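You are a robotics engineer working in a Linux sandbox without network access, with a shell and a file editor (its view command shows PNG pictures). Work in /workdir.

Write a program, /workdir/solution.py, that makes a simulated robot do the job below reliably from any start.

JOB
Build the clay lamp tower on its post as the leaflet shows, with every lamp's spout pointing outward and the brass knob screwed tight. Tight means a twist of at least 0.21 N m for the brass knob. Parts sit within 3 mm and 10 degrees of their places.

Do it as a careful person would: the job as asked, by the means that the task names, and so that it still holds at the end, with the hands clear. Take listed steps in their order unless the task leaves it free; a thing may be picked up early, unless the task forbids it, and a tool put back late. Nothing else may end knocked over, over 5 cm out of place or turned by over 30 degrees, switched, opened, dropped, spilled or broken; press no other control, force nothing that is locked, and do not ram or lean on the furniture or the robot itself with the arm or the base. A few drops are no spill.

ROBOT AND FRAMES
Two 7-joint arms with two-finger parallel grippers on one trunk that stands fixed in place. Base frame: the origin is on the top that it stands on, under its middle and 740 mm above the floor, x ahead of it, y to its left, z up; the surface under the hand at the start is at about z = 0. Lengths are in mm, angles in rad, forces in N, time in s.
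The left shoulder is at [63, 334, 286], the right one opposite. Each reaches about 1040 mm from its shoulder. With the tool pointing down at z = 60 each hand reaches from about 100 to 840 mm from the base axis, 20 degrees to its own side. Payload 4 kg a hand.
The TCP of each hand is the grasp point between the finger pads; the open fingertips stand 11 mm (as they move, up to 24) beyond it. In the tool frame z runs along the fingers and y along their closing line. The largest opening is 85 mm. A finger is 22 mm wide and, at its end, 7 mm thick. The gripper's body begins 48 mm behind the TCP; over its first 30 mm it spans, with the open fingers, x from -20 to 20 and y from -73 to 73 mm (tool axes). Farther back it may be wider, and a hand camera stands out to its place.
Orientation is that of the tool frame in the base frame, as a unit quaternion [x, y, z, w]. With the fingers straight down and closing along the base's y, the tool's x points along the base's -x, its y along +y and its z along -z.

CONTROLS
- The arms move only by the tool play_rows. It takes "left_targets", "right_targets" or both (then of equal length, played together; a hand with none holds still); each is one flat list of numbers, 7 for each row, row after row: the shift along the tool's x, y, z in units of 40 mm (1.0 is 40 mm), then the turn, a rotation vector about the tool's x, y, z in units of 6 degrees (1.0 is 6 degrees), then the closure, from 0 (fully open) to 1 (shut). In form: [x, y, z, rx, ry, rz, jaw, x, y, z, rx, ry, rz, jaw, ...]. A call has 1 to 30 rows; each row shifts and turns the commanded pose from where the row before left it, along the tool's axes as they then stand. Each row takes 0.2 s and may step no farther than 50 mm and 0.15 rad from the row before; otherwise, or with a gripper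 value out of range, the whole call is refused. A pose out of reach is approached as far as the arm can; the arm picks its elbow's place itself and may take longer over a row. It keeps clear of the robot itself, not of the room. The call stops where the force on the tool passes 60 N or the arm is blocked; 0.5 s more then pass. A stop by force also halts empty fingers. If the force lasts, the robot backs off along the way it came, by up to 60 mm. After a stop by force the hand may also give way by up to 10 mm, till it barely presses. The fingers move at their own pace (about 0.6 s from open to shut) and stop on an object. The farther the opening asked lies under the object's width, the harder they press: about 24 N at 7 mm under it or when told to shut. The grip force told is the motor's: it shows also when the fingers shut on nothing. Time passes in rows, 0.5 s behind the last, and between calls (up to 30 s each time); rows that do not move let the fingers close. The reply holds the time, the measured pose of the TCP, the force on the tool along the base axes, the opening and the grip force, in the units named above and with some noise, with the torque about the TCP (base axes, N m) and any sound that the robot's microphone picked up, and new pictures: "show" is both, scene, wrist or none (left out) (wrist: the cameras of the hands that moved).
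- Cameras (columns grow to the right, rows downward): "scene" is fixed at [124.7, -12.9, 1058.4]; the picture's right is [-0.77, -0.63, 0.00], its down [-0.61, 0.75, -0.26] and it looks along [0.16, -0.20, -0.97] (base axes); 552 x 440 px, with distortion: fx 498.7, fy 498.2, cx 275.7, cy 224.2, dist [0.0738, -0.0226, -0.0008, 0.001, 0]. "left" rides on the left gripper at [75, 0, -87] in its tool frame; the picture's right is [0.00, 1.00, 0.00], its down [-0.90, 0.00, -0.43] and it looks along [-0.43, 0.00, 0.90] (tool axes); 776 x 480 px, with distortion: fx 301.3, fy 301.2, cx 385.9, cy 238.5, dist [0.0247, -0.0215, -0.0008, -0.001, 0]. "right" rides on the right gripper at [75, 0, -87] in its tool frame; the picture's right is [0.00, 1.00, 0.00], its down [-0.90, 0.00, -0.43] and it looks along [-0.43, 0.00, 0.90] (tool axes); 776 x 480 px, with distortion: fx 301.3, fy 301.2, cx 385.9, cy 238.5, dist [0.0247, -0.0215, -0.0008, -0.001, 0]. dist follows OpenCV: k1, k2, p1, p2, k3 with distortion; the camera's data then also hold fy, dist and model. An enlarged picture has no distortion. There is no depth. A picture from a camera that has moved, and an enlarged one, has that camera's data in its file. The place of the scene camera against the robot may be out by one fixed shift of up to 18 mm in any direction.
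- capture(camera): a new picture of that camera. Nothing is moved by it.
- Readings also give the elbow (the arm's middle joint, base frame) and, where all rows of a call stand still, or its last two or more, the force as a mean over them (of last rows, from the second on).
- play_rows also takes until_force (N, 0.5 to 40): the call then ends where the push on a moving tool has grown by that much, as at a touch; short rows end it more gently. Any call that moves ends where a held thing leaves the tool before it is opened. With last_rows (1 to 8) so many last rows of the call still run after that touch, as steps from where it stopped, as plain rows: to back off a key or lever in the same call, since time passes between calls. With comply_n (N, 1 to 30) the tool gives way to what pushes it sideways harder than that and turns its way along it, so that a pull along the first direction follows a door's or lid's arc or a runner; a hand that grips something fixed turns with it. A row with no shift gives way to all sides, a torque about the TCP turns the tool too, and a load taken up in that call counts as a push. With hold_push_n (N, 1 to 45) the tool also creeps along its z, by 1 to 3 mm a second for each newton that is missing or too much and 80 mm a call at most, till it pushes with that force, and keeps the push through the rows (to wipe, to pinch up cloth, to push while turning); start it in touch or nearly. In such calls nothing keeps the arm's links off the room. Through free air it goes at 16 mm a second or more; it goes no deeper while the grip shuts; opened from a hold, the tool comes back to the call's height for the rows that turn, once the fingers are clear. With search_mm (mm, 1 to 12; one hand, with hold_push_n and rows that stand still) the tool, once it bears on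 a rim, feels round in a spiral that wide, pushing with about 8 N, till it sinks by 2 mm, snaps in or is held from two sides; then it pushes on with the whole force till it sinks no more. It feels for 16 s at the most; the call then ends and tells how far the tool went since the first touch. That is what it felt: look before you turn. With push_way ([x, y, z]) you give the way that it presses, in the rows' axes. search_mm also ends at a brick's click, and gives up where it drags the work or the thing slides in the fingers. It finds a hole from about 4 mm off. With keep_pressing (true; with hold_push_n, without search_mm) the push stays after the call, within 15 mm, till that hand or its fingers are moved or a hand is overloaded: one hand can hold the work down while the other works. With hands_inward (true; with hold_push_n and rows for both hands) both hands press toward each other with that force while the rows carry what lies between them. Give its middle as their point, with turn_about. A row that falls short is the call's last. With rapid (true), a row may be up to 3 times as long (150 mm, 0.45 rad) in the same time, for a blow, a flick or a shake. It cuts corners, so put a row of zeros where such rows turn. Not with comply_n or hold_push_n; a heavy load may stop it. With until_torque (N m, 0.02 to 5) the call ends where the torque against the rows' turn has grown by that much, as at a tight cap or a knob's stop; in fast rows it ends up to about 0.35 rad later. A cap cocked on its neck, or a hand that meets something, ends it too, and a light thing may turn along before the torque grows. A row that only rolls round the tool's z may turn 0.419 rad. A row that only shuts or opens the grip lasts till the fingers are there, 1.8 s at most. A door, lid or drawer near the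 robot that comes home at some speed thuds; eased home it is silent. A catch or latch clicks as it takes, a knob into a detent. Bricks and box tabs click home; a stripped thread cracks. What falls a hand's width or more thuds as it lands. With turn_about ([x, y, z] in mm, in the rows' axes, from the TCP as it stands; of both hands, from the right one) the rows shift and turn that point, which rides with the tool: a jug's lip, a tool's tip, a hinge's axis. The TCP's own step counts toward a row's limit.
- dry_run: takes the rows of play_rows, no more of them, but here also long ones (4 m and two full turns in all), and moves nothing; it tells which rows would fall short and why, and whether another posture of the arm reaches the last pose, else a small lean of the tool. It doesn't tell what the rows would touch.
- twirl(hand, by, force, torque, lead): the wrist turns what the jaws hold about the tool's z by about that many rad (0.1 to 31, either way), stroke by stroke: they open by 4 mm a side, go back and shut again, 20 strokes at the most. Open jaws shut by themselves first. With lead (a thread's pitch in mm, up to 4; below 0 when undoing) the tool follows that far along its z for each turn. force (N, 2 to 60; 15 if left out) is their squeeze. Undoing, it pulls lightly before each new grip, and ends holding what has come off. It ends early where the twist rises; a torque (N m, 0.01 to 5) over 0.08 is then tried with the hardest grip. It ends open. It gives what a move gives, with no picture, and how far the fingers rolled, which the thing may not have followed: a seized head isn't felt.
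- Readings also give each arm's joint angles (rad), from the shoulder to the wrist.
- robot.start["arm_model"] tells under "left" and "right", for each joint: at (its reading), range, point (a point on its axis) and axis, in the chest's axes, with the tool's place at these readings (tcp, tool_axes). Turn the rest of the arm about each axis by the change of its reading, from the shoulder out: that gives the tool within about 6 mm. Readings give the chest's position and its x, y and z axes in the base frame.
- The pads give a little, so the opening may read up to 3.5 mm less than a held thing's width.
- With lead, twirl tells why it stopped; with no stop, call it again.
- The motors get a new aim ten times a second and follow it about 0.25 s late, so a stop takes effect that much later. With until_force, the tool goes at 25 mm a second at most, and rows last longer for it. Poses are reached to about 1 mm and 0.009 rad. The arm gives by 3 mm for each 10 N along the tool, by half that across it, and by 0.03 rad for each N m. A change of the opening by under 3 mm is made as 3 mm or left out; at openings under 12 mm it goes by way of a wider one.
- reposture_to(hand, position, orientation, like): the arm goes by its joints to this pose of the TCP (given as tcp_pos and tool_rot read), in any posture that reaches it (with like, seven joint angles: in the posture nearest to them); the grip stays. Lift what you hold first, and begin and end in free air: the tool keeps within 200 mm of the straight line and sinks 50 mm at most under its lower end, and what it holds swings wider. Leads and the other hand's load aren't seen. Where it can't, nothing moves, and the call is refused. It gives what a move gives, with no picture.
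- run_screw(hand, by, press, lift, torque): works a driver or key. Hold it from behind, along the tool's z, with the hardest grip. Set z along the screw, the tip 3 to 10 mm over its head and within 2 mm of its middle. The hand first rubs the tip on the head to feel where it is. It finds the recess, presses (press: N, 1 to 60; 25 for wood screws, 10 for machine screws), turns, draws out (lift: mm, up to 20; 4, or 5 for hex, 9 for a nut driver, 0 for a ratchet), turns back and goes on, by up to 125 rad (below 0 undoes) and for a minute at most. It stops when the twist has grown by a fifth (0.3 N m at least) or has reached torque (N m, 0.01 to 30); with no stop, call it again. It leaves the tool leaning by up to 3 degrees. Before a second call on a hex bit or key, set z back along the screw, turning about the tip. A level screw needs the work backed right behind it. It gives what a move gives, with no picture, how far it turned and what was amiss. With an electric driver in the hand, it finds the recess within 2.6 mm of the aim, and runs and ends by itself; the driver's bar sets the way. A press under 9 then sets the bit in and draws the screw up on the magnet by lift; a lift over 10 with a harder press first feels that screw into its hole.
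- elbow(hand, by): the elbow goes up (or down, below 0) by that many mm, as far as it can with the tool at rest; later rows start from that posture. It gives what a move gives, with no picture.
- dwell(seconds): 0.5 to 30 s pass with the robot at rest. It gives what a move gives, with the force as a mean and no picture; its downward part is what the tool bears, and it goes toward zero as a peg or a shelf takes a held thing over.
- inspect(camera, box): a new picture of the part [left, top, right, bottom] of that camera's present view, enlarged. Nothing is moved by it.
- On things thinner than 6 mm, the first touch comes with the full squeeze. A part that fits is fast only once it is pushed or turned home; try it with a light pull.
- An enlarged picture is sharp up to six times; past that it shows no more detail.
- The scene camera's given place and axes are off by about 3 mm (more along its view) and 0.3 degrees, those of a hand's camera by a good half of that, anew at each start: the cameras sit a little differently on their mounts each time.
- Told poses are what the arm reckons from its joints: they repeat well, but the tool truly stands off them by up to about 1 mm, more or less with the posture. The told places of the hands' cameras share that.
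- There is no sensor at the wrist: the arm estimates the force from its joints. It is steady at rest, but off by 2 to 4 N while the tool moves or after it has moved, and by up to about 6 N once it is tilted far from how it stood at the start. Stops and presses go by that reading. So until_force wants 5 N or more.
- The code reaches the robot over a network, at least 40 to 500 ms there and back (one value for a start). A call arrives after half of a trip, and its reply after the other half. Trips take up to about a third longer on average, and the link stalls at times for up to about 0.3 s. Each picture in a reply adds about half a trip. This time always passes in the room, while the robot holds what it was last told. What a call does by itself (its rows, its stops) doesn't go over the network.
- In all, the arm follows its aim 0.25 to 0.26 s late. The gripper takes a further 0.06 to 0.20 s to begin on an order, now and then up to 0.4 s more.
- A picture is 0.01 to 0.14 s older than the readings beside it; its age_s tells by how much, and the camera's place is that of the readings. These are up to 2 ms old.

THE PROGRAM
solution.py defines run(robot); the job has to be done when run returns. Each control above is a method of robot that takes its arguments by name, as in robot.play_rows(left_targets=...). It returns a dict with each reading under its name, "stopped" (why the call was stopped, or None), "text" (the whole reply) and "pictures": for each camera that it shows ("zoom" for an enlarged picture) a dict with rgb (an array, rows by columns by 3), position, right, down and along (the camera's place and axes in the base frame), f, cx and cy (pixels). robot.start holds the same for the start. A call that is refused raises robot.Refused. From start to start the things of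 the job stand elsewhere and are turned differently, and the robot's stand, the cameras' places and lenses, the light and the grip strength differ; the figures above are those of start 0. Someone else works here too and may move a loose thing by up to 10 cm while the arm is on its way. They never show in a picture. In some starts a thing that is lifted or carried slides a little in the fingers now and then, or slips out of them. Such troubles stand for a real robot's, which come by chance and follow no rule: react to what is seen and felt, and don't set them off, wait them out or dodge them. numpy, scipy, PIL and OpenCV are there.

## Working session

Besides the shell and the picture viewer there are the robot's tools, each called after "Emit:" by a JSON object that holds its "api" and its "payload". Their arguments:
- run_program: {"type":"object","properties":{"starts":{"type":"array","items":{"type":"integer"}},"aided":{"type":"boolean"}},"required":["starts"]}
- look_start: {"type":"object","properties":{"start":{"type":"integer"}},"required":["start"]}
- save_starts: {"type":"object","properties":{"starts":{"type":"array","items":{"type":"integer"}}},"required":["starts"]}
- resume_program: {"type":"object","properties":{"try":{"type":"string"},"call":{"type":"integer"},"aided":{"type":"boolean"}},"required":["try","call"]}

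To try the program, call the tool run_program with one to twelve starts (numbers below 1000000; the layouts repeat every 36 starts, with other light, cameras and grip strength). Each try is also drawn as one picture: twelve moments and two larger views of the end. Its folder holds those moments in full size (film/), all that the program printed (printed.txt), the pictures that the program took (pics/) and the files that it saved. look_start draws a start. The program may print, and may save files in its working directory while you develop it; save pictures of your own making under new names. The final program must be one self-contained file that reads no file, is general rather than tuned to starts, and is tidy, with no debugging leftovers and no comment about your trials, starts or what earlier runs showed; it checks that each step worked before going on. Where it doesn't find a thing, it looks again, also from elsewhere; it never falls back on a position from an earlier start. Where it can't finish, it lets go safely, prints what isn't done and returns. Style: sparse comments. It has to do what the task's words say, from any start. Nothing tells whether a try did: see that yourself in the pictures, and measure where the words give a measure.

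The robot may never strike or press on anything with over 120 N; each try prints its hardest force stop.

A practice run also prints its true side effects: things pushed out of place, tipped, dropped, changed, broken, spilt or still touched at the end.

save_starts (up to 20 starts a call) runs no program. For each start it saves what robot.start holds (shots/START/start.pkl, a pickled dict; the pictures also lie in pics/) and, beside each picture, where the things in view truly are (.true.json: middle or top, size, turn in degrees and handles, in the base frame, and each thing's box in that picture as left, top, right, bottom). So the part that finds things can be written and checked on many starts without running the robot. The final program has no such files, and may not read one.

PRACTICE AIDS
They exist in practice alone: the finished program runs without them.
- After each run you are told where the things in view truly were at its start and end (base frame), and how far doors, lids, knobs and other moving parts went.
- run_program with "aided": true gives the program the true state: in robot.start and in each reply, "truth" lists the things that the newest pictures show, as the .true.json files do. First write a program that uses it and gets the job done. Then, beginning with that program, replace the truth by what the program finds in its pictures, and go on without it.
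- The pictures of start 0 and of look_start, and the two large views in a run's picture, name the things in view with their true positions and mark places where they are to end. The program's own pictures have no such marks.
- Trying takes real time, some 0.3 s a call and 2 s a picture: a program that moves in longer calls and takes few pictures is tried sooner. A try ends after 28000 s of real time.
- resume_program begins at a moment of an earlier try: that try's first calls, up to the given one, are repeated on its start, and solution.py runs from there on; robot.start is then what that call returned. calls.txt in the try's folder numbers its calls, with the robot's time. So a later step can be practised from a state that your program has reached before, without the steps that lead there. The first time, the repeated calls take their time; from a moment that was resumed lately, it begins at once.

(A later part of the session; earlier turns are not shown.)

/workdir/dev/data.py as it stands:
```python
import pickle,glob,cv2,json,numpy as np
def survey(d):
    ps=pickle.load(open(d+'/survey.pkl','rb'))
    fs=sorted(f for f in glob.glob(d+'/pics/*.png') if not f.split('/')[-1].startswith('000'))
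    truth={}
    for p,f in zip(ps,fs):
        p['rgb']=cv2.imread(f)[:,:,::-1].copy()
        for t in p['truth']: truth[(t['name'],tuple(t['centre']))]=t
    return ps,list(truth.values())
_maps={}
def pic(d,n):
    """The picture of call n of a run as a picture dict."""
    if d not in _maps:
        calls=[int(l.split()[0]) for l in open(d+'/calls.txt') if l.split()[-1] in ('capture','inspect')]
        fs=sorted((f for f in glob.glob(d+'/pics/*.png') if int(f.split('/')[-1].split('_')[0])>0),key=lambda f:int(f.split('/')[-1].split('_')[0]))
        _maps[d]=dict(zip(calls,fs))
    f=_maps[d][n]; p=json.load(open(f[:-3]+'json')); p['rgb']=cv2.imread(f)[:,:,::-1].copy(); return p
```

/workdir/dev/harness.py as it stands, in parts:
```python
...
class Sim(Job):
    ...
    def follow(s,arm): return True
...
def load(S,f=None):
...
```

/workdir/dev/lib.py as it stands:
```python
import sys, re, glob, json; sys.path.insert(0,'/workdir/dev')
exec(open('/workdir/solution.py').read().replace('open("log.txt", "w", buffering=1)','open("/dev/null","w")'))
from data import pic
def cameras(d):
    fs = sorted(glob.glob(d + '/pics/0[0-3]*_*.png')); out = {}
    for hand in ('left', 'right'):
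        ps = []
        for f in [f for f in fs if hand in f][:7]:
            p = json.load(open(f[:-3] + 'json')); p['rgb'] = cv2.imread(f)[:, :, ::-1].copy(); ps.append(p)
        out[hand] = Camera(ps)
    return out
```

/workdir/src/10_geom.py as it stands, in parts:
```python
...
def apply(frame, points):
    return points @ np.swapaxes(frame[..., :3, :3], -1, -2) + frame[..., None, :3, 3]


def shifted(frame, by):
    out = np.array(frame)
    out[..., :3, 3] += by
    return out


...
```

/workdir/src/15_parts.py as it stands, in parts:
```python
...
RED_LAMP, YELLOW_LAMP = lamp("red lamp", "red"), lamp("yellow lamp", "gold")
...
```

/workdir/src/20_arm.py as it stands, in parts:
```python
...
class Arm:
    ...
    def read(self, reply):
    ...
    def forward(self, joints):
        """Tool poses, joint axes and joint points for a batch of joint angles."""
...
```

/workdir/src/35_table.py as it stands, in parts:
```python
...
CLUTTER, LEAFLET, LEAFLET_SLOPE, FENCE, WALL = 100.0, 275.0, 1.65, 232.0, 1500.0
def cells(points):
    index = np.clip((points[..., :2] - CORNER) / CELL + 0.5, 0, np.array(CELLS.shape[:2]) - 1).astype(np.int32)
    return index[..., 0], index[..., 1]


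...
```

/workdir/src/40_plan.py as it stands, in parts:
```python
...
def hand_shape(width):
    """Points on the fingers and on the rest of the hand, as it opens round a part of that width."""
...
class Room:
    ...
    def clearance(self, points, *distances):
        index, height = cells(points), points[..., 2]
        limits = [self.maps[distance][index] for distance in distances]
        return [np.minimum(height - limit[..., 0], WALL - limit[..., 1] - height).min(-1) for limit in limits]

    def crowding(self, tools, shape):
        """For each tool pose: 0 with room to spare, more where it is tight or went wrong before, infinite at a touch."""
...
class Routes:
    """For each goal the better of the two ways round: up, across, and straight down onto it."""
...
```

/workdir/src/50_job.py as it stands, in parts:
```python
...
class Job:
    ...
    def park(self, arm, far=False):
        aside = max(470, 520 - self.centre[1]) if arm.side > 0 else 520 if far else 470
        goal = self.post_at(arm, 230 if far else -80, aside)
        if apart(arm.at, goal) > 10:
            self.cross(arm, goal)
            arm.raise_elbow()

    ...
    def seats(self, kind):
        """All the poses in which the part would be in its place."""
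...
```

```bash
cd /workdir && sed -n 1,270p src/50_job.py
```

```text
# ---------------------------------------------------------------- the job

HIGH, STAND_OFF, KNOB_REST, SEATED = 325.0, 70.0, 183.0, 3.5
GUARD, TWIST, PITCH, ATTEMPTS = 9.0, 0.32, 1.0, 7
OFFSETS = np.array([(x, y, z) for x in range(-200, 201, 50) for y in range(-200, 201, 50) for z in (0, 50) if np.hypot(x, y) < 230], float)


class Job:
    def __init__(self, robot):
        self.robot, self.table = robot, Table()
        self.arms = [Arm(robot, hand) for hand in ("left", "right")]
        self.active, self.centre = None, (self.arms[0].at[:2, 3] + self.arms[1].at[:2, 3]) / 2
        self.stack, self.done, self.post_heading, self.jammed = FOOT.height, [], 0.0, False

    def other(self, arm):
        return self.arms[arm is self.arms[0]]

    def room(self, arm, without=None, slack=0):
        """With a part in hand the room is a little wider, so that a plan once begun still fits."""
        return Room(self.table, arm, self.other(arm), without or arm.held, 2 if arm.held else slack)

    def todo(self):
        steps = list(STEPS)
        for thing in self.done:
            steps.remove(thing.kind)
        return steps

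    # ------------------------------------------------------------ looking

    def post_at(self, arm, ahead, aside):
        """A pose high over the work, with the hand straight down and the camera ahead."""
        point = np.array([np.clip(self.centre[0], 300, 400) + ahead, self.centre[1] + arm.side * aside]) - arm.base
        least = 340 if arm.base[1] - arm.wall < 200 else 220
        return pose([*(arm.base + unit(point) * np.clip(np.linalg.norm(point), least, 570)), HIGH], tool_axes(0.0))

    def cross(self, arm, goal):
        """Takes an empty hand up and over to a high pose."""
        arm.rise(HOVER)
        for height in (HIGH, HIGH, 295, HOVER):
            routes = Routes(arm, arm.joints, shifted(arm.at, UP * (height - arm.at[2, 3])), goal[None])
            path = routes.paths[0, :Routes.ACROSS]
            if np.isfinite(routes.cost[0]) and arm.can_follow(path):
                return arm.go(path)
            arm.raise_elbow()
        note("   reposture", arm.hand, arm.joints, arm.at[:3, 3], goal[:3, 3], routes.cost)  # dev
        arm.move(shifted(arm.at, UP * (HIGH - arm.at[2, 3])), 25)
        arm.read(self.robot.reposture_to(hand=arm.hand, position=goal[:3, 3].tolist(), like=[0, 0.3, 0, 1.6, 0, 1.2, 0],
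                                         orientation=Rotation.from_matrix(goal[:3, :3]).as_quat().tolist()))

    def park(self, arm, far=False):
        aside = max(470, 520 - self.centre[1]) if arm.side > 0 else 520 if far else 470
        goal = self.post_at(arm, 230 if far else -80, aside)
        if apart(arm.at, goal) > 10:
            self.cross(arm, goal)
            arm.raise_elbow()

    def begin(self):
        """Turns the cameras to the work and finds its middle."""
        for arm in self.arms:
            arm.rise(HIGH)
        for arm in self.arms:
            arm.pictures = [self.robot.start["pictures"][arm.hand], arm.picture()]
            self.cross(arm, pose([400, arm.at[1, 3], HIGH], tool_axes(0.0)))
            arm.raise_elbow()
            arm.pictures.append(arm.picture())
            arm.camera = Camera(arm.pictures)
        views = [View(arm.camera, picture) for arm in self.arms for picture in arm.pictures[1:]]
        for self.centre, _ in spots(FOOT, mosaic([(view, view.showing(FOOT.colours)) for view in views], 15), 1):
            note("centre", self.centre)  # dev
            self.arms[1].wall = self.centre[1] - 610

    def survey(self, shift=0.0):
        """Pictures the whole table and finds every loose part anew."""
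        for arm in sorted(self.arms, key=lambda arm: -arm.side * (arm.at[1, 3] - self.centre[1])):
            arm.set_jaw(FULL_OPENING)
            self.park(arm)
        views = []
        for arm in self.arms:
            pictures = []
            for ahead, aside in ((130, 390), (130, 110), (-80, 110), (-80, 390)):
                self.cross(arm, self.post_at(arm, ahead + shift, aside - abs(shift)))
                pictures.append(arm.picture())
            if not self.table.things:
                arm.camera = Camera(arm.pictures + pictures)
            views += [View(arm.camera, picture) for picture in pictures]
            self.park(arm)
        self.active, self.table.things = None, [thing for thing in self.table.things if thing.placed and self.done]
        if self.done:
            self.table.find_tower(views)
            for lamp in [thing for thing in self.done if thing.kind in LAMPS and self.table.is_gone(thing, views)]:
                self.done.remove(lamp)
                self.table.things.remove(lamp)
        self.table.find(views)
        self.table.chart(views)
        self.arms[1].wall = self.table.wall
        report(self, views)  # dev
        if not self.table.all(FOOT):
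            raise Trouble("the foot was not found")

    def study(self, arm, thing, count):
        """Enlarged views of a thing from places near the hand where the fingers and their load don't hide it."""
        wide, room, start, views = arm.view(), self.room(arm), arm.at, []
        rim, bare = wide.outline(thing.kind, thing.pose[None])
        score = np.nan_to_num(sample((~wide.hidden).astype(np.float32), wide.project(rim[bare] - OFFSETS[:, None])[0])).mean(1)
        sight = thing.middle - wide.frame[:3, 3] - OFFSETS
        score -= np.linalg.norm(OFFSETS * [1, 1, 3], axis=1) / 2000 + 0.6 * (1 + unit(sight)[:, 2])
        goals, shape = shifted(np.broadcast_to(start, (len(OFFSETS), 4, 4)), OFFSETS), hand_shape(arm.jaw - PLAY)
        for _ in range(count):
            paths = between(arm.at, goals, 6)
            cost, _, places = strain(arm, arm.joints, paths)
            for i in np.argsort(0.1 * cost - score)[:np.isfinite(cost).sum()]:
                if room.clear(paths[i], places[i], shape) and arm.can_follow(paths[i]):
                    arm.go(goals[i])
                    score += np.minimum(np.linalg.norm((OFFSETS - OFFSETS[i])[:, :2], axis=1), 150) / 400
                    note("   look", thing.kind.name, OFFSETS[i])  # dev
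                    break
            views.append(arm.view(thing))
        return views

    def look_down(self, point, distances):
        """Brings either camera over the point, or short of it by one of the distances."""
        goals = pose([0, 0, HOVER], tool_axes(AZIMUTHS, 0.3))
        goals[:, :2, 3] = point[:2] - (goals @ self.arms[0].mount)[:, :2, 3]
        goals = np.concatenate([shifted(goals, -distance * unit(goals[:, :3, 0] * [1, 1, 0])) for distance in distances])
        return self.reach(goals, FULL_OPENING - PLAY)[0]

    def examine(self, thing):
        """Finds out closely how a loose part lies."""
        views = self.study(self.look_down(thing.middle, (0, 120)), thing, 2)
        sights = self.table.sights(thing, views)
        thing.pose, misfit, seen = locate(thing.kind, thing.middle, heading(thing.pose), sights, self.table.gauge(thing))
        check(self, "examine", thing, misfit, seen, views)  # dev
        if misfit > 1.2 or seen < 20:
            raise Trouble(f"the {thing.kind.name} is not where it was")

    def confirm(self, arm, thing):
        """Makes sure that the part still lies before the fingers; gives the view and the pose that it shows."""
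        view = arm.view(thing)
        sights = self.table.sights(thing, [view])
        frame, misfit, seen = best_of(*fit(thing.kind, thing.pose, sights, [3, 3, 100, 1e9, 1e9, 2e4], (8, 6, 4, 3)))
        check(self, "confirm d%s r%s" % change(thing.pose, frame, arm.at[:3, :3]), Thing(thing.kind, frame, [thing]), misfit, seen, [view])  # dev
        if seen > 8 and (misfit > 1.9 or apart(frame, thing.pose) > 4):
            raise Trouble(f"the {thing.kind.name} has been moved")
        return view, frame

    def follow(self, arm):
        """Finds out how the part sits in the fingers by now; tells whether that could be seen."""
        thing = arm.held
        if not arm.holds():
            raise Trouble(f"the {thing.kind.name} is not in the fingers")
        view = arm.view(thing)
        frame, match = arm.imprint.follow(view, thing.pose)
        followed(self, arm, view, frame, match)  # dev
        if match > 0.35:
            arm.grip, thing.pose = np.linalg.inv(arm.at) @ frame, frame
        return match > 0.35

    # ------------------------------------------------------------ the tower

    @property
    def top(self):
        """The highest part of the tower that stands out enough to be measured."""
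        return [thing for thing in self.table.all(FOOT) + self.done if thing.kind in (FOOT, *TIERS)][-1]

    @property
    def post(self):
        return self.table.all(POST)[0]

    def measure_tower(self, arm, count):
        """Finds the tower closely by its top part and the lamps on that."""
        top = joined([self.top] + [lamp for lamp in self.done if lamp.kind in LAMPS and lamp.pose[2, 3] > self.top.pose[2, 3]])
        for _ in range(2):
            views = self.study(arm, top, count)
            frame, misfit, seen = best_of(*fit(top.kind, top.pose, self.table.sights(top, views, arm.held), ON_LEVEL))
            check(self, "tower d%s r%.1f" % ((frame - top.pose)[:3, 3], np.degrees(wrap(heading(frame) - heading(top.pose)))), Thing(top.kind, frame, top.parts), misfit, seen, views)  # dev
            # Past a load, little shows of the foot: that counts for less than what was seen before.
            if arm.held and self.top.kind is FOOT and seen >= 10 and misfit <= 1.3 and apart(frame, top.pose) < 5:
                return self.table.move_tower(top, shifted(top.pose, 0.35 * (frame - top.pose)[:3, 3]))
            if seen >= 20 and misfit <= 1.3:
                return self.table.move_tower(top, frame)
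        if seen >= 20 or not arm.held or apart(frame, top.pose) > 8:
            raise Trouble("the tower is not where it was")

    def measure_post(self):
        """Finds the heading of the square post from straight above."""
        arm = self.look_down(self.post.middle, (0,))
        self.measure_tower(arm, 1)
        goal = shifted(arm.at, (self.post.pose - arm.at @ arm.mount @ pose(arm.camera.offset))[:3, 3] * [1, 1, 0])
        arm.go([goal, shifted(goal, UP * (235 - goal[2, 3]))])
        view = arm.view(self.post)
        square, clearness = view.square_near(self.post.pose[:3, 3] + UP * POST_TOP, 9)
        post_truth(self, view, square, clearness)  # dev
        if clearness < 1.3:
            raise Trouble("the post's square was not made out")
        self.post_heading = heading(square)

    def seats(self, kind):
        """All the poses in which the part would be in its place."""
        if kind in LAMPS:
            tier = self.table.all(TIERS[LAMPS.index(kind)])[0]
            rings = tier.pose @ pose([[*seat, RING_TOP - PEG] for seat in tier.kind.seats], spin(np.arctan2(*tier.kind.seats.T[::-1])))
            return np.array([ring for ring in rings if all(apart(ring, thing.pose) > 25 for thing in self.done if thing.kind is kind)])
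        bearings = self.post_heading + np.arange(4) * np.pi / 2 if kind in TIERS else np.arange(12) * np.pi / 6
        seats = pose([*self.post.pose[:2, 3], KNOB_REST if kind is KNOB else self.stack], spin(bearings))
        return seats if kind.flip is None else np.concatenate([seats, seats @ kind.flip])

    def accept(self, thing):
        """Counts the part as built in if it sits in one of its places."""
        seats = self.seats(thing.kind)
        seat, frame = seats[apart(seats, thing.pose).argmin()], thing.kind.plain(thing.pose)
        askew = abs(wrap(heading(frame) - heading(seat))) if thing.kind in LAMPS else 0
        if apart(frame, seat) < 4 and max(askew, tilt(frame)) < rad(7):
            thing.pose, thing.placed = pose(seat[:3, 3], spin(heading(frame))), True
            self.done.append(thing)
            self.stack += thing.kind.height * (thing.kind not in LAMPS)
        return thing.placed

    def verify(self, arm, thing):
        """Looks at a part that has just been let go. A bead, which does not show against the clay, was felt going home."""
        if thing.kind.flip is None:
            views = self.study(arm, thing, 1)
            frame, misfit, seen = best_of(*fit(thing.kind, thing.pose, self.table.sights(thing, views), NEARLY_LEVEL))
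            check(self, "verify d%s r%s" % change(thing.pose, frame, np.eye(3)), Thing(thing.kind, frame, thing.parts), misfit, seen, views)  # dev
            if misfit > 1.2:
                return False
            thing.pose = frame
        return self.accept(thing)

    # ------------------------------------------------------------ handling

    def take_over(self, arm):
        if self.active is not arm and self.active:
            self.park(self.active)
        self.active = arm

    def reach(self, goals, width, without=None):
        """Brings either empty hand over one of the tool poses."""
        def effort(arm):
            return awkward(arm, goals).min() + np.linalg.norm(goals[0, :2, 3] - arm.base) / 500 + 0.5 * (arm is not self.active)

        for arm in sorted(self.arms, key=effort):
            self.take_over(arm)
            arm.raise_elbow()
            found = plan_reach(arm, self.room(arm, without), goals, width)
            if found:
                arm.set_jaw(width + PLAY)
                arm.go(found[1])
                return arm, found[0]
        raise Trouble("no arm gets there")

    def free_spots(self, thing):
        """A few places near the work where the part can be set down with room round it."""
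        heights, radius = stamp(self.table.ground, self.table.pieces(thing)), np.abs(thing.kind.pieces[..., :2]).max()
        flat = (heights == self.table.level) & (cv2.morphologyEx(heights, cv2.MORPH_GRADIENT, disc(2)) == 0)
        space = cv2.distanceTransform(flat.astype(np.uint8), cv2.DIST_L2, 5) * CELL - radius
        away = np.min([np.linalg.norm(CELLS - [np.clip(self.centre[0], 350, 390), self.centre[1] + side], axis=-1) for side in (-240, 240)], 0)
        score = np.minimum(space, 45) - away / 10 - np.linalg.norm(CELLS - thing.middle[:2], axis=-1) / 50
        score[space < 8] = -np.inf
        for arm in self.arms:
            score -= 40 * ramp(np.linalg.norm(CELLS - arm.base, axis=-1), 330, 230)
        for _ in range(5):
            cell = np.unravel_index(score.argmax(), score.shape)
            if np.isfinite(score[cell]):
                yield np.r_[CELLS[cell], heights[cell]]
                score[np.linalg.norm(CELLS - CELLS[cell], axis=-1) < 110] = -np.inf

    def choose(self, thing):
        """A plan to pick the part up for its place, or else to set it down better. What goes on the post must stand first."""
```

```bash
cd /workdir && sed -n 271,520p src/50_job.py; cat dev/harness.py; cat /tmp/ed.py
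```

```text
        ready = thing.kind in LAMPS or tilt(thing.pose) < 0.01
        rooms = lambda slack=0: [self.room(arm, thing, slack) for arm in self.arms]
        dump_state(self, thing)  # dev
        for limit in (6, np.inf):
            plan = plan_fetch(self.arms, rooms(), thing, self.seats(thing.kind), self.active) if ready else plan_shift(self.arms, rooms(), thing, self.active)
            if plan and plan.cost < limit:
                return plan
            self.take_over(None)
        for slack, far in ((0, False), (0, True), (2, True), (2, False)):
            self.park(self.arms[1], far)
            plan = plan_shift(self.arms, rooms(slack), thing, None)
            if plan:
                return plan
        raise Trouble(f"there is no way to take the {thing.kind.name}")

    def descend(self, arm, goal, what):
        """Lowers the open fingers round a part."""
        arm.go(shifted(goal, UP * 45), 15)
        if not arm.move(goal, 5, until_force=GUARD) and arm.at[2, 3] > goal[2, 3] + 2:
            self.table.mishaps.append(goal)
            raise Trouble(f"the fingers met something on the way to the {what}")

    def fetch(self, thing, plan):
        kind, arm, goal = thing.kind, plan.arm, thing.pose @ plan.grip
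        note("plan", kind.name, arm.hand, "cost %.1f" % plan.cost, "direct" if plan.direct else "SHIFT w%d" % plan.width, describe(thing, plan.grip))  # dev
        self.take_over(arm)
        self.table.mishaps.append(goal)
        arm.set_jaw(plan.width + PLAY)
        arm.go(plan.path)
        arm.go(shifted(goal, UP * STAND_OFF), 30)
        self.confirm(arm, thing)
        self.descend(arm, goal, kind.name)
        view, thing.pose = self.confirm(arm, thing)
        arm.imprint, arm.origin = Imprint(view, thing, arm.at), thing.pose
        imprinted(arm, view, thing)  # dev
        arm.set_jaw(kind.width - 8)
        note("   gripped", arm.opening, arm.squeeze, arm.at[:3, 3] - goal[:3, 3], arm.force)  # dev
        if not kind.width - 5 < arm.opening < max(plan.width, kind.width) + 5 or arm.squeeze < 5:
            raise Trouble(f"the fingers missed the {kind.name}")
        arm.held, arm.grip, centre = thing, np.linalg.inv(arm.at) @ thing.pose, np.mean(kind.band) * UP[None]
        arm.grip[1, 3] += (apply(np.linalg.inv(plan.grip), centre) - apply(arm.grip, centre))[0, 1]
        arm.trail = [arm.at]
        arm.lift()
        self.table.mishaps.pop()

    def aim_for(self, arm, targets, cost=0.0):
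        """Carries the part over the best of the targets and tells which that is."""
        def plan():
            return plan_reach(arm, self.room(arm), targets @ np.linalg.inv(arm.grip), max(arm.held.kind.width, arm.opening), cost)

        found = plan() or arm.raise_elbow() or plan() or arm.retrace() or plan()
        if found:
            arm.go(found[1])
            return found[0]

    def release(self, arm):
        arm.set_jaw(max(arm.held.kind.width, round(arm.opening)) + PLAY)
        arm.held = None
        arm.lift()

    def lower(self, arm, target, entry, press, searches=0):
        """Lowers the part to the target, whose mouth lies `entry` higher; tells by how much it stopped short."""
        goal = target @ np.linalg.inv(arm.grip)
        for height, step in ((entry + 30, 30), (entry + 14, 8), (entry + 6, 4)):
            if arm.at[2, 3] > goal[2, 3] + height:
                arm.go(shifted(goal, UP * height), step)
        note("   over the mouth", arm.at[:3, 3] - goal[:3, 3], np.degrees(turn_of(arm.at[:3, :3] @ goal[:3, :3].T)), arm.force)  # dev
        for search in range(searches + 1):
            if search:
                goal = shifted(goal, arm.feel_for_hole() * [1, 1, 0])
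                note("   searched", arm.at[:3, 3] - (target @ np.linalg.inv(arm.grip))[:3, 3], arm.force)  # dev
            for height, step in ((entry - 3, 2), (5, 5), (-press, 1.5)):
                if arm.at[2, 3] > goal[2, 3] + height + 1 and not arm.move(shifted(goal, UP * height), step, until_force=GUARD):
                    break
            note("   lowered", arm.at[:3, 3] - goal[:3, 3], np.degrees(turn_of(arm.at[:3, :3] @ goal[:3, :3].T)), arm.force, arm.opening)  # dev
            short = arm.at[2, 3] - goal[2, 3]
            if short < SEATED or short > entry + 4 or not arm.holds():
                break
        return short

    def deliver(self, arm):
        """Puts the held part in its place and lets go; tells whether it came to that."""
        thing, kind = arm.held, arm.held.kind
        for attempt in range(3):
            if self.aim_for(arm, self.seats(kind)) is None:
                return False
            self.measure_tower(arm, 1 if kind in LAMPS else 2)
            for _ in range(3):
                index, before = self.aim_for(arm, self.seats(kind)), thing.pose
                if index is None or not self.follow(arm):
                    return False
                if abs(tilt(thing.pose) - tilt(before)) < rad(3):
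                    break
            seat = self.seats(kind)[index]
            entry = PEG if kind in LAMPS else STUD_TIP - kind.plain(seat)[2, 3]
            short = self.lower(arm, seat, entry, 0 if kind in (*LAMPS, KNOB) else 3, kind not in LAMPS)
            if not arm.holds() and short > entry - 8:
                raise Trouble(f"the {kind.name} left the fingers")
            if short < SEATED or not arm.holds():
                self.release(arm)
                thing.pose = kind.plain(seat)
                return True
            arm.rise(HOVER)
        return False

    def set_down(self, arm):
        """Puts the held part on a free spot, upright if it can, or else back where it lay."""
        thing, target = arm.held, arm.origin
        self.follow(arm)
        tools, cost = (part[0] for part in ways_down(thing.kind, np.linalg.inv(arm.grip)[None], arm.opening))
        rests, cost = pose(axes=spin(AZIMUTHS))[:, None] @ tools @ arm.grip, np.tile(cost, len(AZIMUTHS))
        spots = np.reshape(list(self.free_spots(thing)), (-1, 3))
        rests = np.reshape([shifted(rests, spot) for spot in spots], (-1, 4, 4))
        cost = (cost + 0.4 * np.arange(len(spots))[:, None]).ravel()
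        index = self.aim_for(arm, np.concatenate([rests, [target]]), np.r_[cost, 20])
        if index is None:
            raise Trouble(f"there is no place to set the {thing.kind.name} down")
        target = rests[index] if index < len(rests) else target
        note("   set down at", target[:3, 3], "tilt %.0f" % np.degrees(tilt(target)))  # dev
        self.follow(arm)
        self.lower(arm, target, 8, 1)
        self.release(arm)
        thing.pose = thing.kind.plain(target)

    def recover(self):
        """Sets down what is still held and takes the hands up."""
        for arm in self.arms:
            arm.read(self.robot.dwell(seconds=0.5))
            if arm.holds():
                arm.rise(HOVER)
                self.set_down(arm)
            arm.held = None
            if arm.at[2, 3] < HOVER - 3:
                arm.set_jaw(min(max(arm.jaw, arm.opening + PLAY), FULL_OPENING))
                arm.rise(HOVER)

    def close_in(self, thing, grips):
        """Puts the open fingers round a part that is on the post."""
        goals = lambda: pose([*self.post.pose[:2, 3], thing.pose[2, 3]]) @ grips
        arm, _ = self.reach(goals(), thing.kind.width, thing)
        self.measure_tower(arm, 2)
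        arm, index = self.reach(goals(), thing.kind.width, thing)
        self.descend(arm, goals()[index], thing.kind.name)
        return arm

    def feel_for_bead(self, kind):
        """A bead that has fallen onto the post does not show against the clay; the fingers can tell."""
        bead, (grips, cost) = Thing(kind, self.seats(kind)[0]), grips_of(kind)
        arm = self.close_in(bead, grips[cost < 0.5])
        arm.held, arm.grip = bead, np.linalg.inv(arm.at) @ bead.pose
        arm.set_jaw(kind.width - 8)
        found = arm.holds()
        self.release(arm)
        if found:
            bead.pose = self.seats(kind)[0]
            self.table.things.append(bead)
        return found and self.accept(bead)

    def add(self, attempt):
        """Builds in the next part; of several alike, the one that lies worst goes first."""
        kind = self.todo()[0]
        loose = [thing for thing in self.table.all(kind) if not thing.placed]
        if not loose:
            if kind.flip is not None and attempt and self.feel_for_bead(kind):
                return
            raise Trouble(f"no {kind.name} was found")
        thing = sorted(loose, key=lambda thing: -tilt(thing.pose) - 4 * (thing.middle[2] > 45))[attempt // 2 % len(loose)]
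        for _ in range(5):
            if kind in TIERS:
                self.measure_post()
            self.examine(thing)
            if self.accept(thing):
                return
            plan = self.choose(thing)
            self.fetch(thing, plan)
            if not (plan.direct and self.deliver(plan.arm)):
                self.set_down(plan.arm)
            elif self.verify(plan.arm, thing):
                return
        raise Trouble(f"the {kind.name} would not go into its place")

    def twirl(self, arm, by, **options):
        reply = arm.read(self.robot.twirl(hand=arm.hand, by=by, force=15, lead=np.sign(by) * PITCH, **options))
        note("   twirl", reply["stopped"], arm.at[:3, 3] - self.post.pose[:3, 3], arm.opening, arm.force, reply.get("fingers rolled"))  # dev
        arm.aim, arm.jaw = arm.at, None
        return "torque" in (reply["stopped"] or "")

    def tighten(self, attempt):
        """Screws the knob down until the twist is there, and looks whether it has come down onto the tier."""
        knob, home = self.table.all(KNOB)[0], self.stack - KNOB.height
        knob.pose[2, 3] = home
        arm = self.close_in(knob, pose(UP * (8 + fingertip(KNOB.width)), tool_axes(AZIMUTHS)))
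        if attempt and self.jammed:
            self.twirl(arm, -2 * np.pi)
        tight = any(self.twirl(arm, 31, torque=TWIST) for _ in range(5))
        arm.set_jaw(KNOB.width + PLAY)
        arm.lift()
        views = self.study(arm, knob, 2)
        frame, misfit, seen = best_of(*fit(KNOB, knob.pose, self.table.sights(knob, views), UPRIGHT))
        check(self, "tight %s" % frame[:3, 3], Thing(KNOB, frame, knob.parts), misfit, seen, views)  # dev
        self.jammed = tight and misfit < 1.2 and frame[2, 3] > home + 3.5
        if self.jammed or not tight:
            raise Trouble("the knob did not go down tight")

    def insist(self, step):
        """Does a step; after trouble it tidies up, looks at the whole table again and starts the step anew."""
        for attempt in range(ATTEMPTS):
            try:
                if attempt:
                    self.recover()
                    self.survey((-40, 0, 40)[attempt % 3])
                return step(attempt)
            except (Trouble, self.robot.Refused) as trouble:
                print(f"Trouble: {trouble}")
                note("TROUBLE", trouble)  # dev
                failure = trouble
        raise failure

    def build(self):
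        self.begin()
        self.insist(lambda attempt: attempt or self.survey())
        if ONLY_LOOK: return look_only(self)  # dev
        for _ in range(2 * len(STEPS)):
            if not self.todo():
                self.insist(self.tighten)
                if not self.todo():
                    return
            self.insist(self.add)
            note("DONE", self.done[-1].kind.name, "real %.0f" % (time.time() - _state["t0"]), "rss", peak())  # dev
        raise Trouble("parts keep coming out of their places")


def run(robot):
    robot = watch(robot)  # dev
    job = Job(robot)
    try:
        job.build()
    except (Trouble, robot.Refused) as trouble:
        left = [kind.name for kind in job.todo()] + ["tightening the knob"]
        print(f"Not finished, as {trouble}. Still to do: {', '.join(left)}.")
    try:
        job.recover()
        job.take_over(None)
    except (Trouble, robot.Refused) as trouble:
        print(f"The hands could not be taken aside: {trouble}.")
"""Runs the job's planning on a kinematic stand-in for the robot."""
exec(open('/workdir/dev/lib.py').read())
KINDS={k.name:k for k in (FOOT,POST,*STEPS)}
LOG=[]
def note(*a): LOG.append(' '.join(str(x) for x in a))
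dump_state=check=imprinted=lambda *a,**k:None
class Fake:
    class Refused(Exception): pass
    def __init__(s,S):
        s.start=pickle.load(open(f'/workdir/shots/{S}/start.pkl','rb')); s.arms={h:Arm(s,h) for h in ('left','right')}; s.rows=0; s.worst=1e9; s.width=0
    def reply(s):
        r={'stopped':None,'text':''}
        for h,a in s.arms.items():
            r.update({f'{h}_tcp_pos':a.at[:3,3],f'{h}_tool_rot':Rotation.from_matrix(a.at[:3,:3]).as_quat(),f'{h}_joint angles':a.joints,f'{h}_wrist_force':[0,0,0],f'{h}_torque':[0,0,0],f'{h}_opening':a.opening,f'{h}_finger_force':a.squeeze})
        return r
    def dry_run(s,**k): return {'text':''}
    def dwell(s,**k): return s.reply()
    def play_rows(s,**k):
        for h,a in s.arms.items():
            if h+'_targets' in k:
                P=[a.at]
                for r in np.reshape(k[h+'_targets'],(-1,7)): P.append(P[-1]@pose(r[:3]*40,turn(r[3:6]*rad(6))))
                ang,pl,miss=a.follow(a.joints,np.array(P)[None]); a.joints=ang[0,-1]; a.at=P[-1]; s.rows+=len(P)+2
                if h=='right': s.worst=min(s.worst,pl[0,:,3,1].min())
                over=np.maximum(ang[0]-a.limits[:,1],a.limits[:,0]-ang[0]).max(0)
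                if over.max()>0.02 or miss.max()>5: note('LIMIT',h,over.argmax()+1,'%.2f %.0f'%(over.max(),miss.max()))
                o=85*(1-r[6]); w=s.width; a.opening,a.squeeze=(w,25) if abs(o-(w-8))<0.1 else (o,0)
        return s.reply()
    def elbow(s,hand,by):
        a=s.arms[hand]; q=a.joints
        for _ in range(80):
            _,ax,pt=a.forward(q[None]); J=np.concatenate([np.cross(ax[0],a.at[:3,3]-pt[0])/1000,ax[0]],1); n=np.linalg.svd(J.T)[2][-1]
            c=[a.follow(q+d*n,a.at[None,None])[0][0,-1] for d in (0.05,-0.05)]
            z=a.forward(np.array(c+[q]))[2][:,3,2]; i=z.argmax()
            if i==2 or (c[i]>a.limits[:,1]).any() or (c[i]<a.limits[:,0]).any(): break
            q=c[i]
        a.joints=q; return s.reply()
    def reposture_to(s,hand,position,orientation,like):
        a=s.arms[hand]; goal=pose(position,Rotation.from_quat(orientation).as_matrix()); best=None
        for j1 in (-1,0,1):
          for j7 in (-2,0,2):
            q=np.array(like,float); q[0]=j1; q[6]=j7; q=wrap(a.follow(q,between(a.forward(q[None])[0][0],goal,15)[None])[0][0,-1])
            if best is None or np.linalg.norm(q-like)<np.linalg.norm(best-like): best=q
        a.joints,a.at=best,goal; return s.reply()
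def fall(thing,table):
    k,P=thing.kind,thing.kind.plain(thing.pose); t=np.degrees(tilt(P)); mid=apply(P,k.middle)[0]
    new=0 if t<32 else 90 if k not in LAMPS else 50 if t<115 else 180
    if t>0.01:
        R=turn(unit(np.cross(UP,P[:3,2]) if t<179.9 else np.array([1.,0,0]))*rad(new-t))@P[:3,:3]
        if not new: R=spin(heading(R))
        P=pose(mid-R@k.middle[0],R)
    pts=apply(P,k.pieces.reshape(-1,3)); P[2,3]-=(pts[:,2]-table.level[cells(pts)]).min(); thing.pose=k.plain(P)
class Sim(Job):
    def examine(s,thing):
        s.study(s.look_down(thing.middle,(0,120)),thing,2); s.robot.width=thing.kind.width
    def study(s,arm,thing,count): return []
    def confirm(s,arm,thing): return None,thing.pose
    def follow(s,arm): return True
    def measure_tower(s,arm,count): pass
    def measure_post(s):
        arm=s.look_down(s.post.middle,(0,)); arm.go(shifted(arm.at,UP*-27)); s.post_heading=heading(s.post.pose)
    def verify(s,arm,thing): return s.accept(thing)
    def set_down(s,arm):
        th=arm.held; Job.set_down(s,arm); fall(th,s.table)
Imprint=lambda *a:None
def load(S,f=None):
    st=pickle.load(open(f or f'/workdir/my/states/{S}.pkl','rb'))
    job=Sim(Fake(S)); t=job.table; t.ground,t.level=(cv2.imdecode(st[k],-1).astype('f4')/10 for k in ('ground','level')); t.wall=st['wall']
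    for n,P,placed in st['things']:
        th=Thing(KINDS[n],P); th.placed=placed; t.things.append(th)
    job.centre=st['centre']; job.arms[1].wall=t.wall; job.done=[t.things[i] for i in st['done']]; job.stack=st['stack']; job.post_heading=st['post_heading']
    for a,b,q,P in zip(job.arms,job.robot.arms.values(),st['joints'],st['at']): a.joints=b.joints=q; a.at=a.aim=b.at=P
    job.thing=t.things[st['thing']] if st['thing'] is not None else None
    return job
def build_to(job,n):
    for kind in STEPS[len(job.done):n]:
        loose=[th for th in job.table.all(kind) if not th.placed]
        th=max(loose,key=lambda th:tilt(th.pose)); th.pose=kind.plain(job.seats(kind)[0]); assert job.accept(th)
def sub(path, a, b, n=1):
    s = open(path).read()
    assert s.count(a) >= 1, (path, a)
    open(path, 'w').write(s.replace(a, b) if n == 0 else s.replace(a, b, n))
def span(path, a, b, new):
    s = open(path).read(); i = s.index(a); j = s.index(b, i) if b else len(s)
    open(path, 'w').write(s[:i] + new + s[j:])
G,P,V,A,T,L,J,D = ('/workdir/src/'+n for n in ('10_geom.py','15_parts.py','30_vision.py','20_arm.py','35_table.py','40_plan.py','50_job.py','05_dev.py'))
```

```bash
cd /workdir && tail -40 runs/018_start22/log.txt; ls runs/018_start22 | grep -v '^o_' ; cat /tmp/t.py; cat dev/lib.py; grep -c . /tmp/mc1.txt; grep FAIL /tmp/mc1.txt
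```

```text
  417    no reach right 1561 120 117 [ 1.3  0.9 -0.1  0.7  0.4  1.4  2.2]
  417    no reach right 1561 120 117 [ 1.3  0.9 -0.1  0.7  0.4  1.4  2.2]
  417    retrace 1
  419    no reach right 1561 120 117 [ 1.3  0.9 -0.1  0.7  0.4  1.4  2.2]
  419 TROUBLE there is no place to set the red lamp down
  422    follow 0.84 n900 d[ 0.1 -0.  -0. ] r[-0.1 -0.   0.1] err [ 1.1  0.9 -0.3] tilt 1/0 dyaw -0.0 #333
  422    no reach right 1561 120 117 [ 1.3  0.9 -0.1  0.7  0.4  1.4  2.2]
  422    no reach right 1561 120 117 [ 1.3  0.9 -0.1  0.7  0.4  1.4  2.2]
  422    retrace 1
  425    no reach right 1561 120 117 [ 1.3  0.9 -0.1  0.7  0.4  1.4  2.2]
  425 TROUBLE there is no place to set the red lamp down
  427    follow 0.83 n900 d[-0.  0. -0.] r[0. 0. 0.] err [ 1.1  0.9 -0.3] tilt 1/0 dyaw 0.0 #337
  427    no reach right 1561 120 117 [ 1.3  0.9 -0.1  0.7  0.4  1.4  2.2]
  427    no reach right 1561 120 117 [ 1.3  0.9 -0.1  0.7  0.4  1.4  2.2]
  427    retrace 1
  430    no reach right 1561 120 117 [ 1.3  0.9 -0.1  0.7  0.4  1.4  2.2]
  430 TROUBLE there is no place to set the red lamp down
  433    follow 0.83 n900 d[ 0.  0. -0.] r[ 0. -0. -0.] err [ 1.1  0.9 -0.3] tilt 1/0 dyaw -0.0 #341
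  433    no reach right 1561 120 117 [ 1.3  0.9 -0.1  0.7  0.4  1.4  2.2]
  433    no reach right 1561 120 117 [ 1.3  0.9 -0.1  0.7  0.4  1.4  2.2]
  433    retrace 1
  436    no reach right 1561 120 117 [ 1.3  0.9 -0.1  0.7  0.4  1.4  2.2]
  436 TROUBLE there is no place to set the red lamp down
  438    follow 0.83 n900 d[-0.1  0.   0. ] r[-0.  0. -0.] err [ 1.1  0.9 -0.3] tilt 1/0 dyaw -0.0 #345
  438    no reach right 1561 120 117 [ 1.3  0.9 -0.1  0.7  0.4  1.4  2.2]
  438    no reach right 1561 120 117 [ 1.3  0.9 -0.1  0.7  0.4  1.4  2.2]
  438    retrace 1
  441    no reach right 1561 120 117 [ 1.3  0.9 -0.1  0.7  0.4  1.4  2.2]
  441 TROUBLE there is no place to set the red lamp down
  444    follow 0.83 n900 d[ 0.1 -0.  -0. ] r[-0.  0. -0.] err [ 1.1  0.9 -0.3] tilt 1/0 dyaw -0.0 #349
  444    no reach right 1561 120 117 [ 1.3  0.9 -0.1  0.7  0.4  1.4  2.2]
  444    no reach right 1561 120 117 [ 1.3  0.9 -0.1  0.7  0.4  1.4  2.2]
  444    retrace 1
  447    no reach right 1561 120 117 [ 1.3  0.9 -0.1  0.7  0.4  1.4  2.2]
  447 TROUBLE there is no place to set the red lamp down
  450    follow 0.83 n900 d[ 0. -0.  0.] r[-0. -0.  0.] err [ 1.1  0.9 -0.3] tilt 1/0 dyaw -0.0 #353
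  450    no reach right 1561 120 117 [ 1.3  0.9 -0.1  0.7  0.4  1.4  2.2]
  450    no reach right 1561 120 117 [ 1.3  0.9 -0.1  0.7  0.4  1.4  2.2]
  450    retrace 1
  452    no reach right 1561 120 117 [ 1.3  0.9 -0.1  0.7  0.4  1.4  2.2]
calls.txt
film
film.png
log.txt
pics
printed.txt
solution.py
state_0054.pkl
state_0088.pkl
state_0141.pkl
state_0188.pkl
state_0224.pkl
state_0267.pkl
state_0310.pkl
track.pkl
exec(open('/workdir/dev/harness.py').read())
d='runs/016_start22'
job=load(22,sorted(glob.glob(d+'/state_*'))[-1]); arm=job.arms[0]; th=job.thing
tr=[]
with open(d+'/track.pkl','rb') as f:
    while True:
        try: tr.append(pickle.load(f))
        except EOFError: break
t=tr[-1]; arm.at=t['at']; th.pose=t['found']; arm.held=th; arm.grip=np.linalg.inv(arm.at)@th.pose
arm.joints=arm.follow(np.array([1.9,0.1,-0.2,2.2,0.5,1.7,-2.8]),arm.at[None,None])[0][0,-1]
print(arm.at[:3,3],arm.at[:3,2],arm.joints,arm.forward(arm.joints[None])[2][0,[3,5]])
room=job.room(arm); shape=hand_shape(36); goals=job.seats(WIDE_TIER)@np.linalg.inv(arm.grip)
r=Routes(arm,arm.joints,arm.at,goals); print(r.cost)
for i in range(4):
    jp,path=r.places[i],r.paths[i]
    forearm = jp[:, [3]] + np.linspace(0, 1, 8)[:, None] * (jp[:, [5]] - jp[:, [3]])
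    c=room.clearance(forearm,45)[0]; print(np.flatnonzero(c<50),np.flatnonzero(~np.isfinite(room.crowding(path,shape))), jp[:8,5])
import sys, re, glob, json; sys.path.insert(0,'/workdir/dev')
exec(open('/workdir/solution.py').read().replace('open("log.txt", "w", buffering=1)','open("/dev/null","w")'))
from data import pic
def cameras(d):
    fs = sorted(glob.glob(d + '/pics/0[0-3]*_*.png')); out = {}
    for hand in ('left', 'right'):
        ps = []
        for f in [f for f in fs if hand in f][:7]:
            p = json.load(open(f[:-3] + 'json')); p['rgb'] = cv2.imread(f)[:, :, ::-1].copy(); ps.append(p)
        out[hand] = Camera(ps)
    return out
199
FAIL 35 8 tower yellow lamp [472.1 -68.4  12.5] tilt 180 tower 105 shifts 0 {'TROUBLE there is no way to take the yellow lamp'}
FAIL 6 11 tower yellow lamp [ 471.8 -200.1   12.5] tilt 180 tower 121 shifts 0 {'TROUBLE there is no way to take the yellow lamp'}
FAIL 2 2 tower red lamp [ 509.3 -141.2   21.3] tilt 50 tower 130 shifts 0 {'TROUBLE there is no way to take the red lamp'}
FAIL 35 10 tower yellow lamp [540.9 -37.6  16.4] tilt 50 tower 148 shifts 0 {'TROUBLE there is no way to take the yellow lamp'}
FAIL 6 3 tower red lamp [301.8 -61.9  12.5] tilt 180 tower 101 shifts 0 {'TROUBLE there is no way to take the red lamp'}
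FAIL 7 5 tower red lamp [ 503.9 -259.4   16.5] tilt 50 tower 92 shifts 0 {'TROUBLE there is no way to take the red lamp'}
FAIL 28 12 tower brass knob [185.2 278.9  15. ] tilt 90 tower 117 shifts 0 {'TROUBLE there is no way to take the brass knob'}
FAIL 25 4 tower red lamp [ 484.7 -214.3   16.6] tilt 50 tower 118 shifts 0 {'TROUBLE there is no way to take the red lamp'}
FAIL 15 10 tower yellow lamp [180.1 224.2  24.5] tilt 0 tower 131 shifts 0 {'TROUBLE there is no way to take the yellow lamp'}
```

```bash
cd /workdir && grep -n -m3 -B14 "no reach" runs/018_start22/log.txt | tail -32; cat > /tmp/t.py <<'EOF'
exec(open('/workdir/dev/harness.py').read())
d='runs/018_start22'
job=load(22,sorted(glob.glob(d+'/state_*'))[-1]); arm=job.arms[1]; th=job.thing
print([a.at[:3,3] for a in job.arms],[a.joints for a in job.arms])
tr=[]
with open(d+'/track.pkl','rb') as f:
    while True:
        try: tr.append(pickle.load(f))
        except EOFError: break
t=tr[-1]; arm.at=t['at']; th.pose=t['found']; arm.held=th; arm.grip=np.linalg.inv(arm.at)@th.pose
job.park(job.arms[0])
arm.joints=arm.follow(np.array([1.3,0.9,-0.1,0.7,0.4,1.4,2.2]),arm.at[None,None])[0][0,-1]
print(arm.at[:3,3],arm.at[:3,2],arm.joints,arm.forward(arm.joints[None])[2][0,[3,5]])
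room=job.room(arm); shape=hand_shape(48); goals=job.seats(RED_LAMP)@np.linalg.inv(arm.grip)
goals=np.concatenate([goals,[shifted(arm.at,[0,0,-230])]])
r=Routes(arm,arm.joints,arm.at,goals); print(r.cost)
for i in range(len(goals)):
    jp,path=r.places[i],r.paths[i]
    forearm = jp[:, [3]] + np.linspace(0, 1, 8)[:, None] * (jp[:, [5]] - jp[:, [3]])
    c=room.clearance(forearm,45)[0]; print(c.round(),np.flatnonzero(~np.isfinite(room.crowding(path,shape))))
EOF
OMP_NUM_THREADS=1 python3 /tmp/t.py; grep -n "dry_run" runs/018_start22/calls.txt | sed -n '60,75p' | cut -c1-200
```

```text
95-  362    follow 0.75 n900 d[-0.3 -0.  -0.2] r[ 0.2 -0.  -0. ] err [-0.  -0.8 -0.5] tilt 1/0 dyaw -0.3 #287
96-  367    over the mouth [ 0.2  0.7 13.3] [-0.1 -0.  -0.3] [-0.5 -1.7  0.5]
97-  370    stopped: the force on the tool changed by as much as was asked; the c [401.3 188.9 106.9] [-0.3 -0.3  0. ] 47.2
98-  370    lowered [0.4 0.9 3.3] [-0.  -0.   0.2] [-0.3 -0.3  0. ] 47.2
99-  376    look red lamp [-50.   0.   0.]
100-  376    verify d[-0.3  0.9 -0.2] r[0.  0.2 1.3] red lamp m0.12 n28 err [-0.4 -1.4  0.3] tilt 0/0 dyaw 0.2 #299
101-  376 DONE red lamp real 452 rss 491
102-  385    look red lamp [0. 0. 0.]
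103-  387    look red lamp [  0. 150.   0.]
104-  387    examine red lamp m0.29 n64 err [ 2.1  0.1 -0.5] tilt 0/0 dyaw -0.1 #310
105-  387 plan red lamp right cost 4.6 direct tilt 0 lean -18 az 45 z 33 | world slant 18 toward -155
106-  400    confirm d[ 0.5  1.6 -0.1] r[-0. -0. -0.] red lamp m0.24 n32 err [ 1.   1.3 -0.5] tilt 0/0 dyaw -0.0 #317
107-  405    confirm d[ 0.7  1.6 -0.2] r[-0. -0. -0.] red lamp m0.26 n31 err [ 0.8  1.3 -0.6] tilt 0/0 dyaw -0.0 #320
108-  406    gripped 47.7 19.5 [ 0.3 -0.4  0.5] [ 1.4 -0.7  1.9]
109:  410    no reach right 2 2 1 [ 1.3  0.9 -0.1  0.7  0.4  1.4  2.2]
110:  410    no reach right 2 2 1 [ 1.3  0.9 -0.1  0.7  0.4  1.4  2.2]
111-  410    retrace 1
112:  411    no reach right 2 2 1 [ 1.3  0.9 -0.1  0.7  0.4  1.4  2.2]
[array([263.8, 528.8, 261.7]), array([ 398.3, -369.1,  325.3])] [array([-0.7,  0.1,  0.4,  2. , -0.3,  1.3,  2.3]), array([ 0.5,  0.1,  0.7,  1.7, -0.1,  1.3,  0.2])]
[285.9 337.7 262.1] [ 0.3  0.1 -1. ] [ 1.3  0.9 -0.1  0.6  0.4  1.4  2.2] [[149.3 -13.4 548.1]
 [199.4 297.  556.5]]
[inf 0.3 0.1]
[548. 543. 540. 535. 496. 490. 485. 455. 451. 438. 431. 330. 308. 304. 290. 304. 324. 404. 334. 285. 217. 181.] [0]
[548. 544. 545. 545. 545. 545. 545. 545. 545. 557. 557. 550. 552. 538. 539. 539. 522. 523. 483. 443. 404. 364.] [0]
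[548. 548. 548. 548. 548. 548. 548. 548. 548. 548. 548. 548. 548. 548. 548. 548. 548. 548. 499. 441. 384. 326.] [ 0  1  2  3  4  5  6  7  8  9 10 11 12 13 14 15 16 17 21]
285:285 360.2 s dry_run
297:297 375.2 s dry_run
301:301 379.8 s dry_run
305:305 384.1 s dry_run
308:308 385.5 s dry_run
311:311 388.2 s dry_run
312:312 388.4 s dry_run
```

```bash
cd /workdir && cat >> /tmp/t.py <<'EOF'
o=job.arms[0]; print('left',o.at[:3,3],o.forward(o.joints[None])[2][0,[1,3,5]])
P=apply(arm.at,shape[1]); lim=room.maps[6][cells(P)]
lo,hi=P[:,2]-lim[:,0],WALL-lim[:,1]-P[:,2]
print(lo.min(),P[lo.argmin()],hi.min(),P[hi.argmin()])
print(job.centre)
EOF
OMP_NUM_THREADS=1 python3 /tmp/t.py | tail -6; sed -n '310,316p' runs/018_start22/calls.txt | cut -c1-200; head -12 runs/018_start22/log.txt
```

```text
[548. 548. 548. 548. 548. 548. 548. 548. 548. 548. 548. 548. 548. 548. 548. 548. 548. 548. 499. 441. 384. 326.] [ 0  1  2  3  4  5  6  7  8  9 10 11 12 13 14 15 16 17 21]
left [320. 580. 325.] [[ 57.4 334.7 285.8]
 [105.  361.1 703. ]
 [319.8 580.3 634.5]]
265.41989464543985 [241.2 376.3 277.4] -0.40418923900051595 [154.9 318.1 562.6]
[400. 110.]
310 387.2 s inspect
311 388.2 s dry_run
312 388.4 s dry_run
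313 391.2 s play_rows
314 392.4 s play_rows
315 398.7 s play_rows
316 400.5 s play_rows
   16 centre [400. 110.]
   48 survey: 15 things; offsets [ 0.4 -0.   2.2] [-1.7  0.   1.9] real 95
   48    off: red lamp [234.6 469.3  12.8] err [ 2.  -5.2 -0.4] tilt 50/49 dyaw 0.0
   63    look short bead [0. 0. 0.]
   65    look short bead [   0. -150.    0.]
   65    bore 1.44 tilt 34 [518.6 204.6  14. ]
   65    bore 1.53 tilt 32 [518.8 203.8  19.3]
   65    bore 1.55 tilt 32 [518.8 203.8  19.1]
   65    examine short bead m0.67 n56 err [ 0.8 -1.2  0.1] tilt 32/32 dyaw 0.0 #54
   65 plan short bead left cost 0.9 SHIFT w40 tilt 32 lean 48 az 15 z 26 | world slant 19 toward -77
   72    confirm d[-0.7 -0.2 -0.2] r[-0.  0.  0.] short bead m0.24 n21 err [ 0.9 -0.5  0.1] tilt 32/32 dyaw 0.0 #59
   76    confirm d[-0.9 -0.  -0.3] r[ 0. -0. -0.] short bead m0.22 n11 err [ 0.6 -0.3  0.1] tilt 32/32 dyaw 0.0 #62
```

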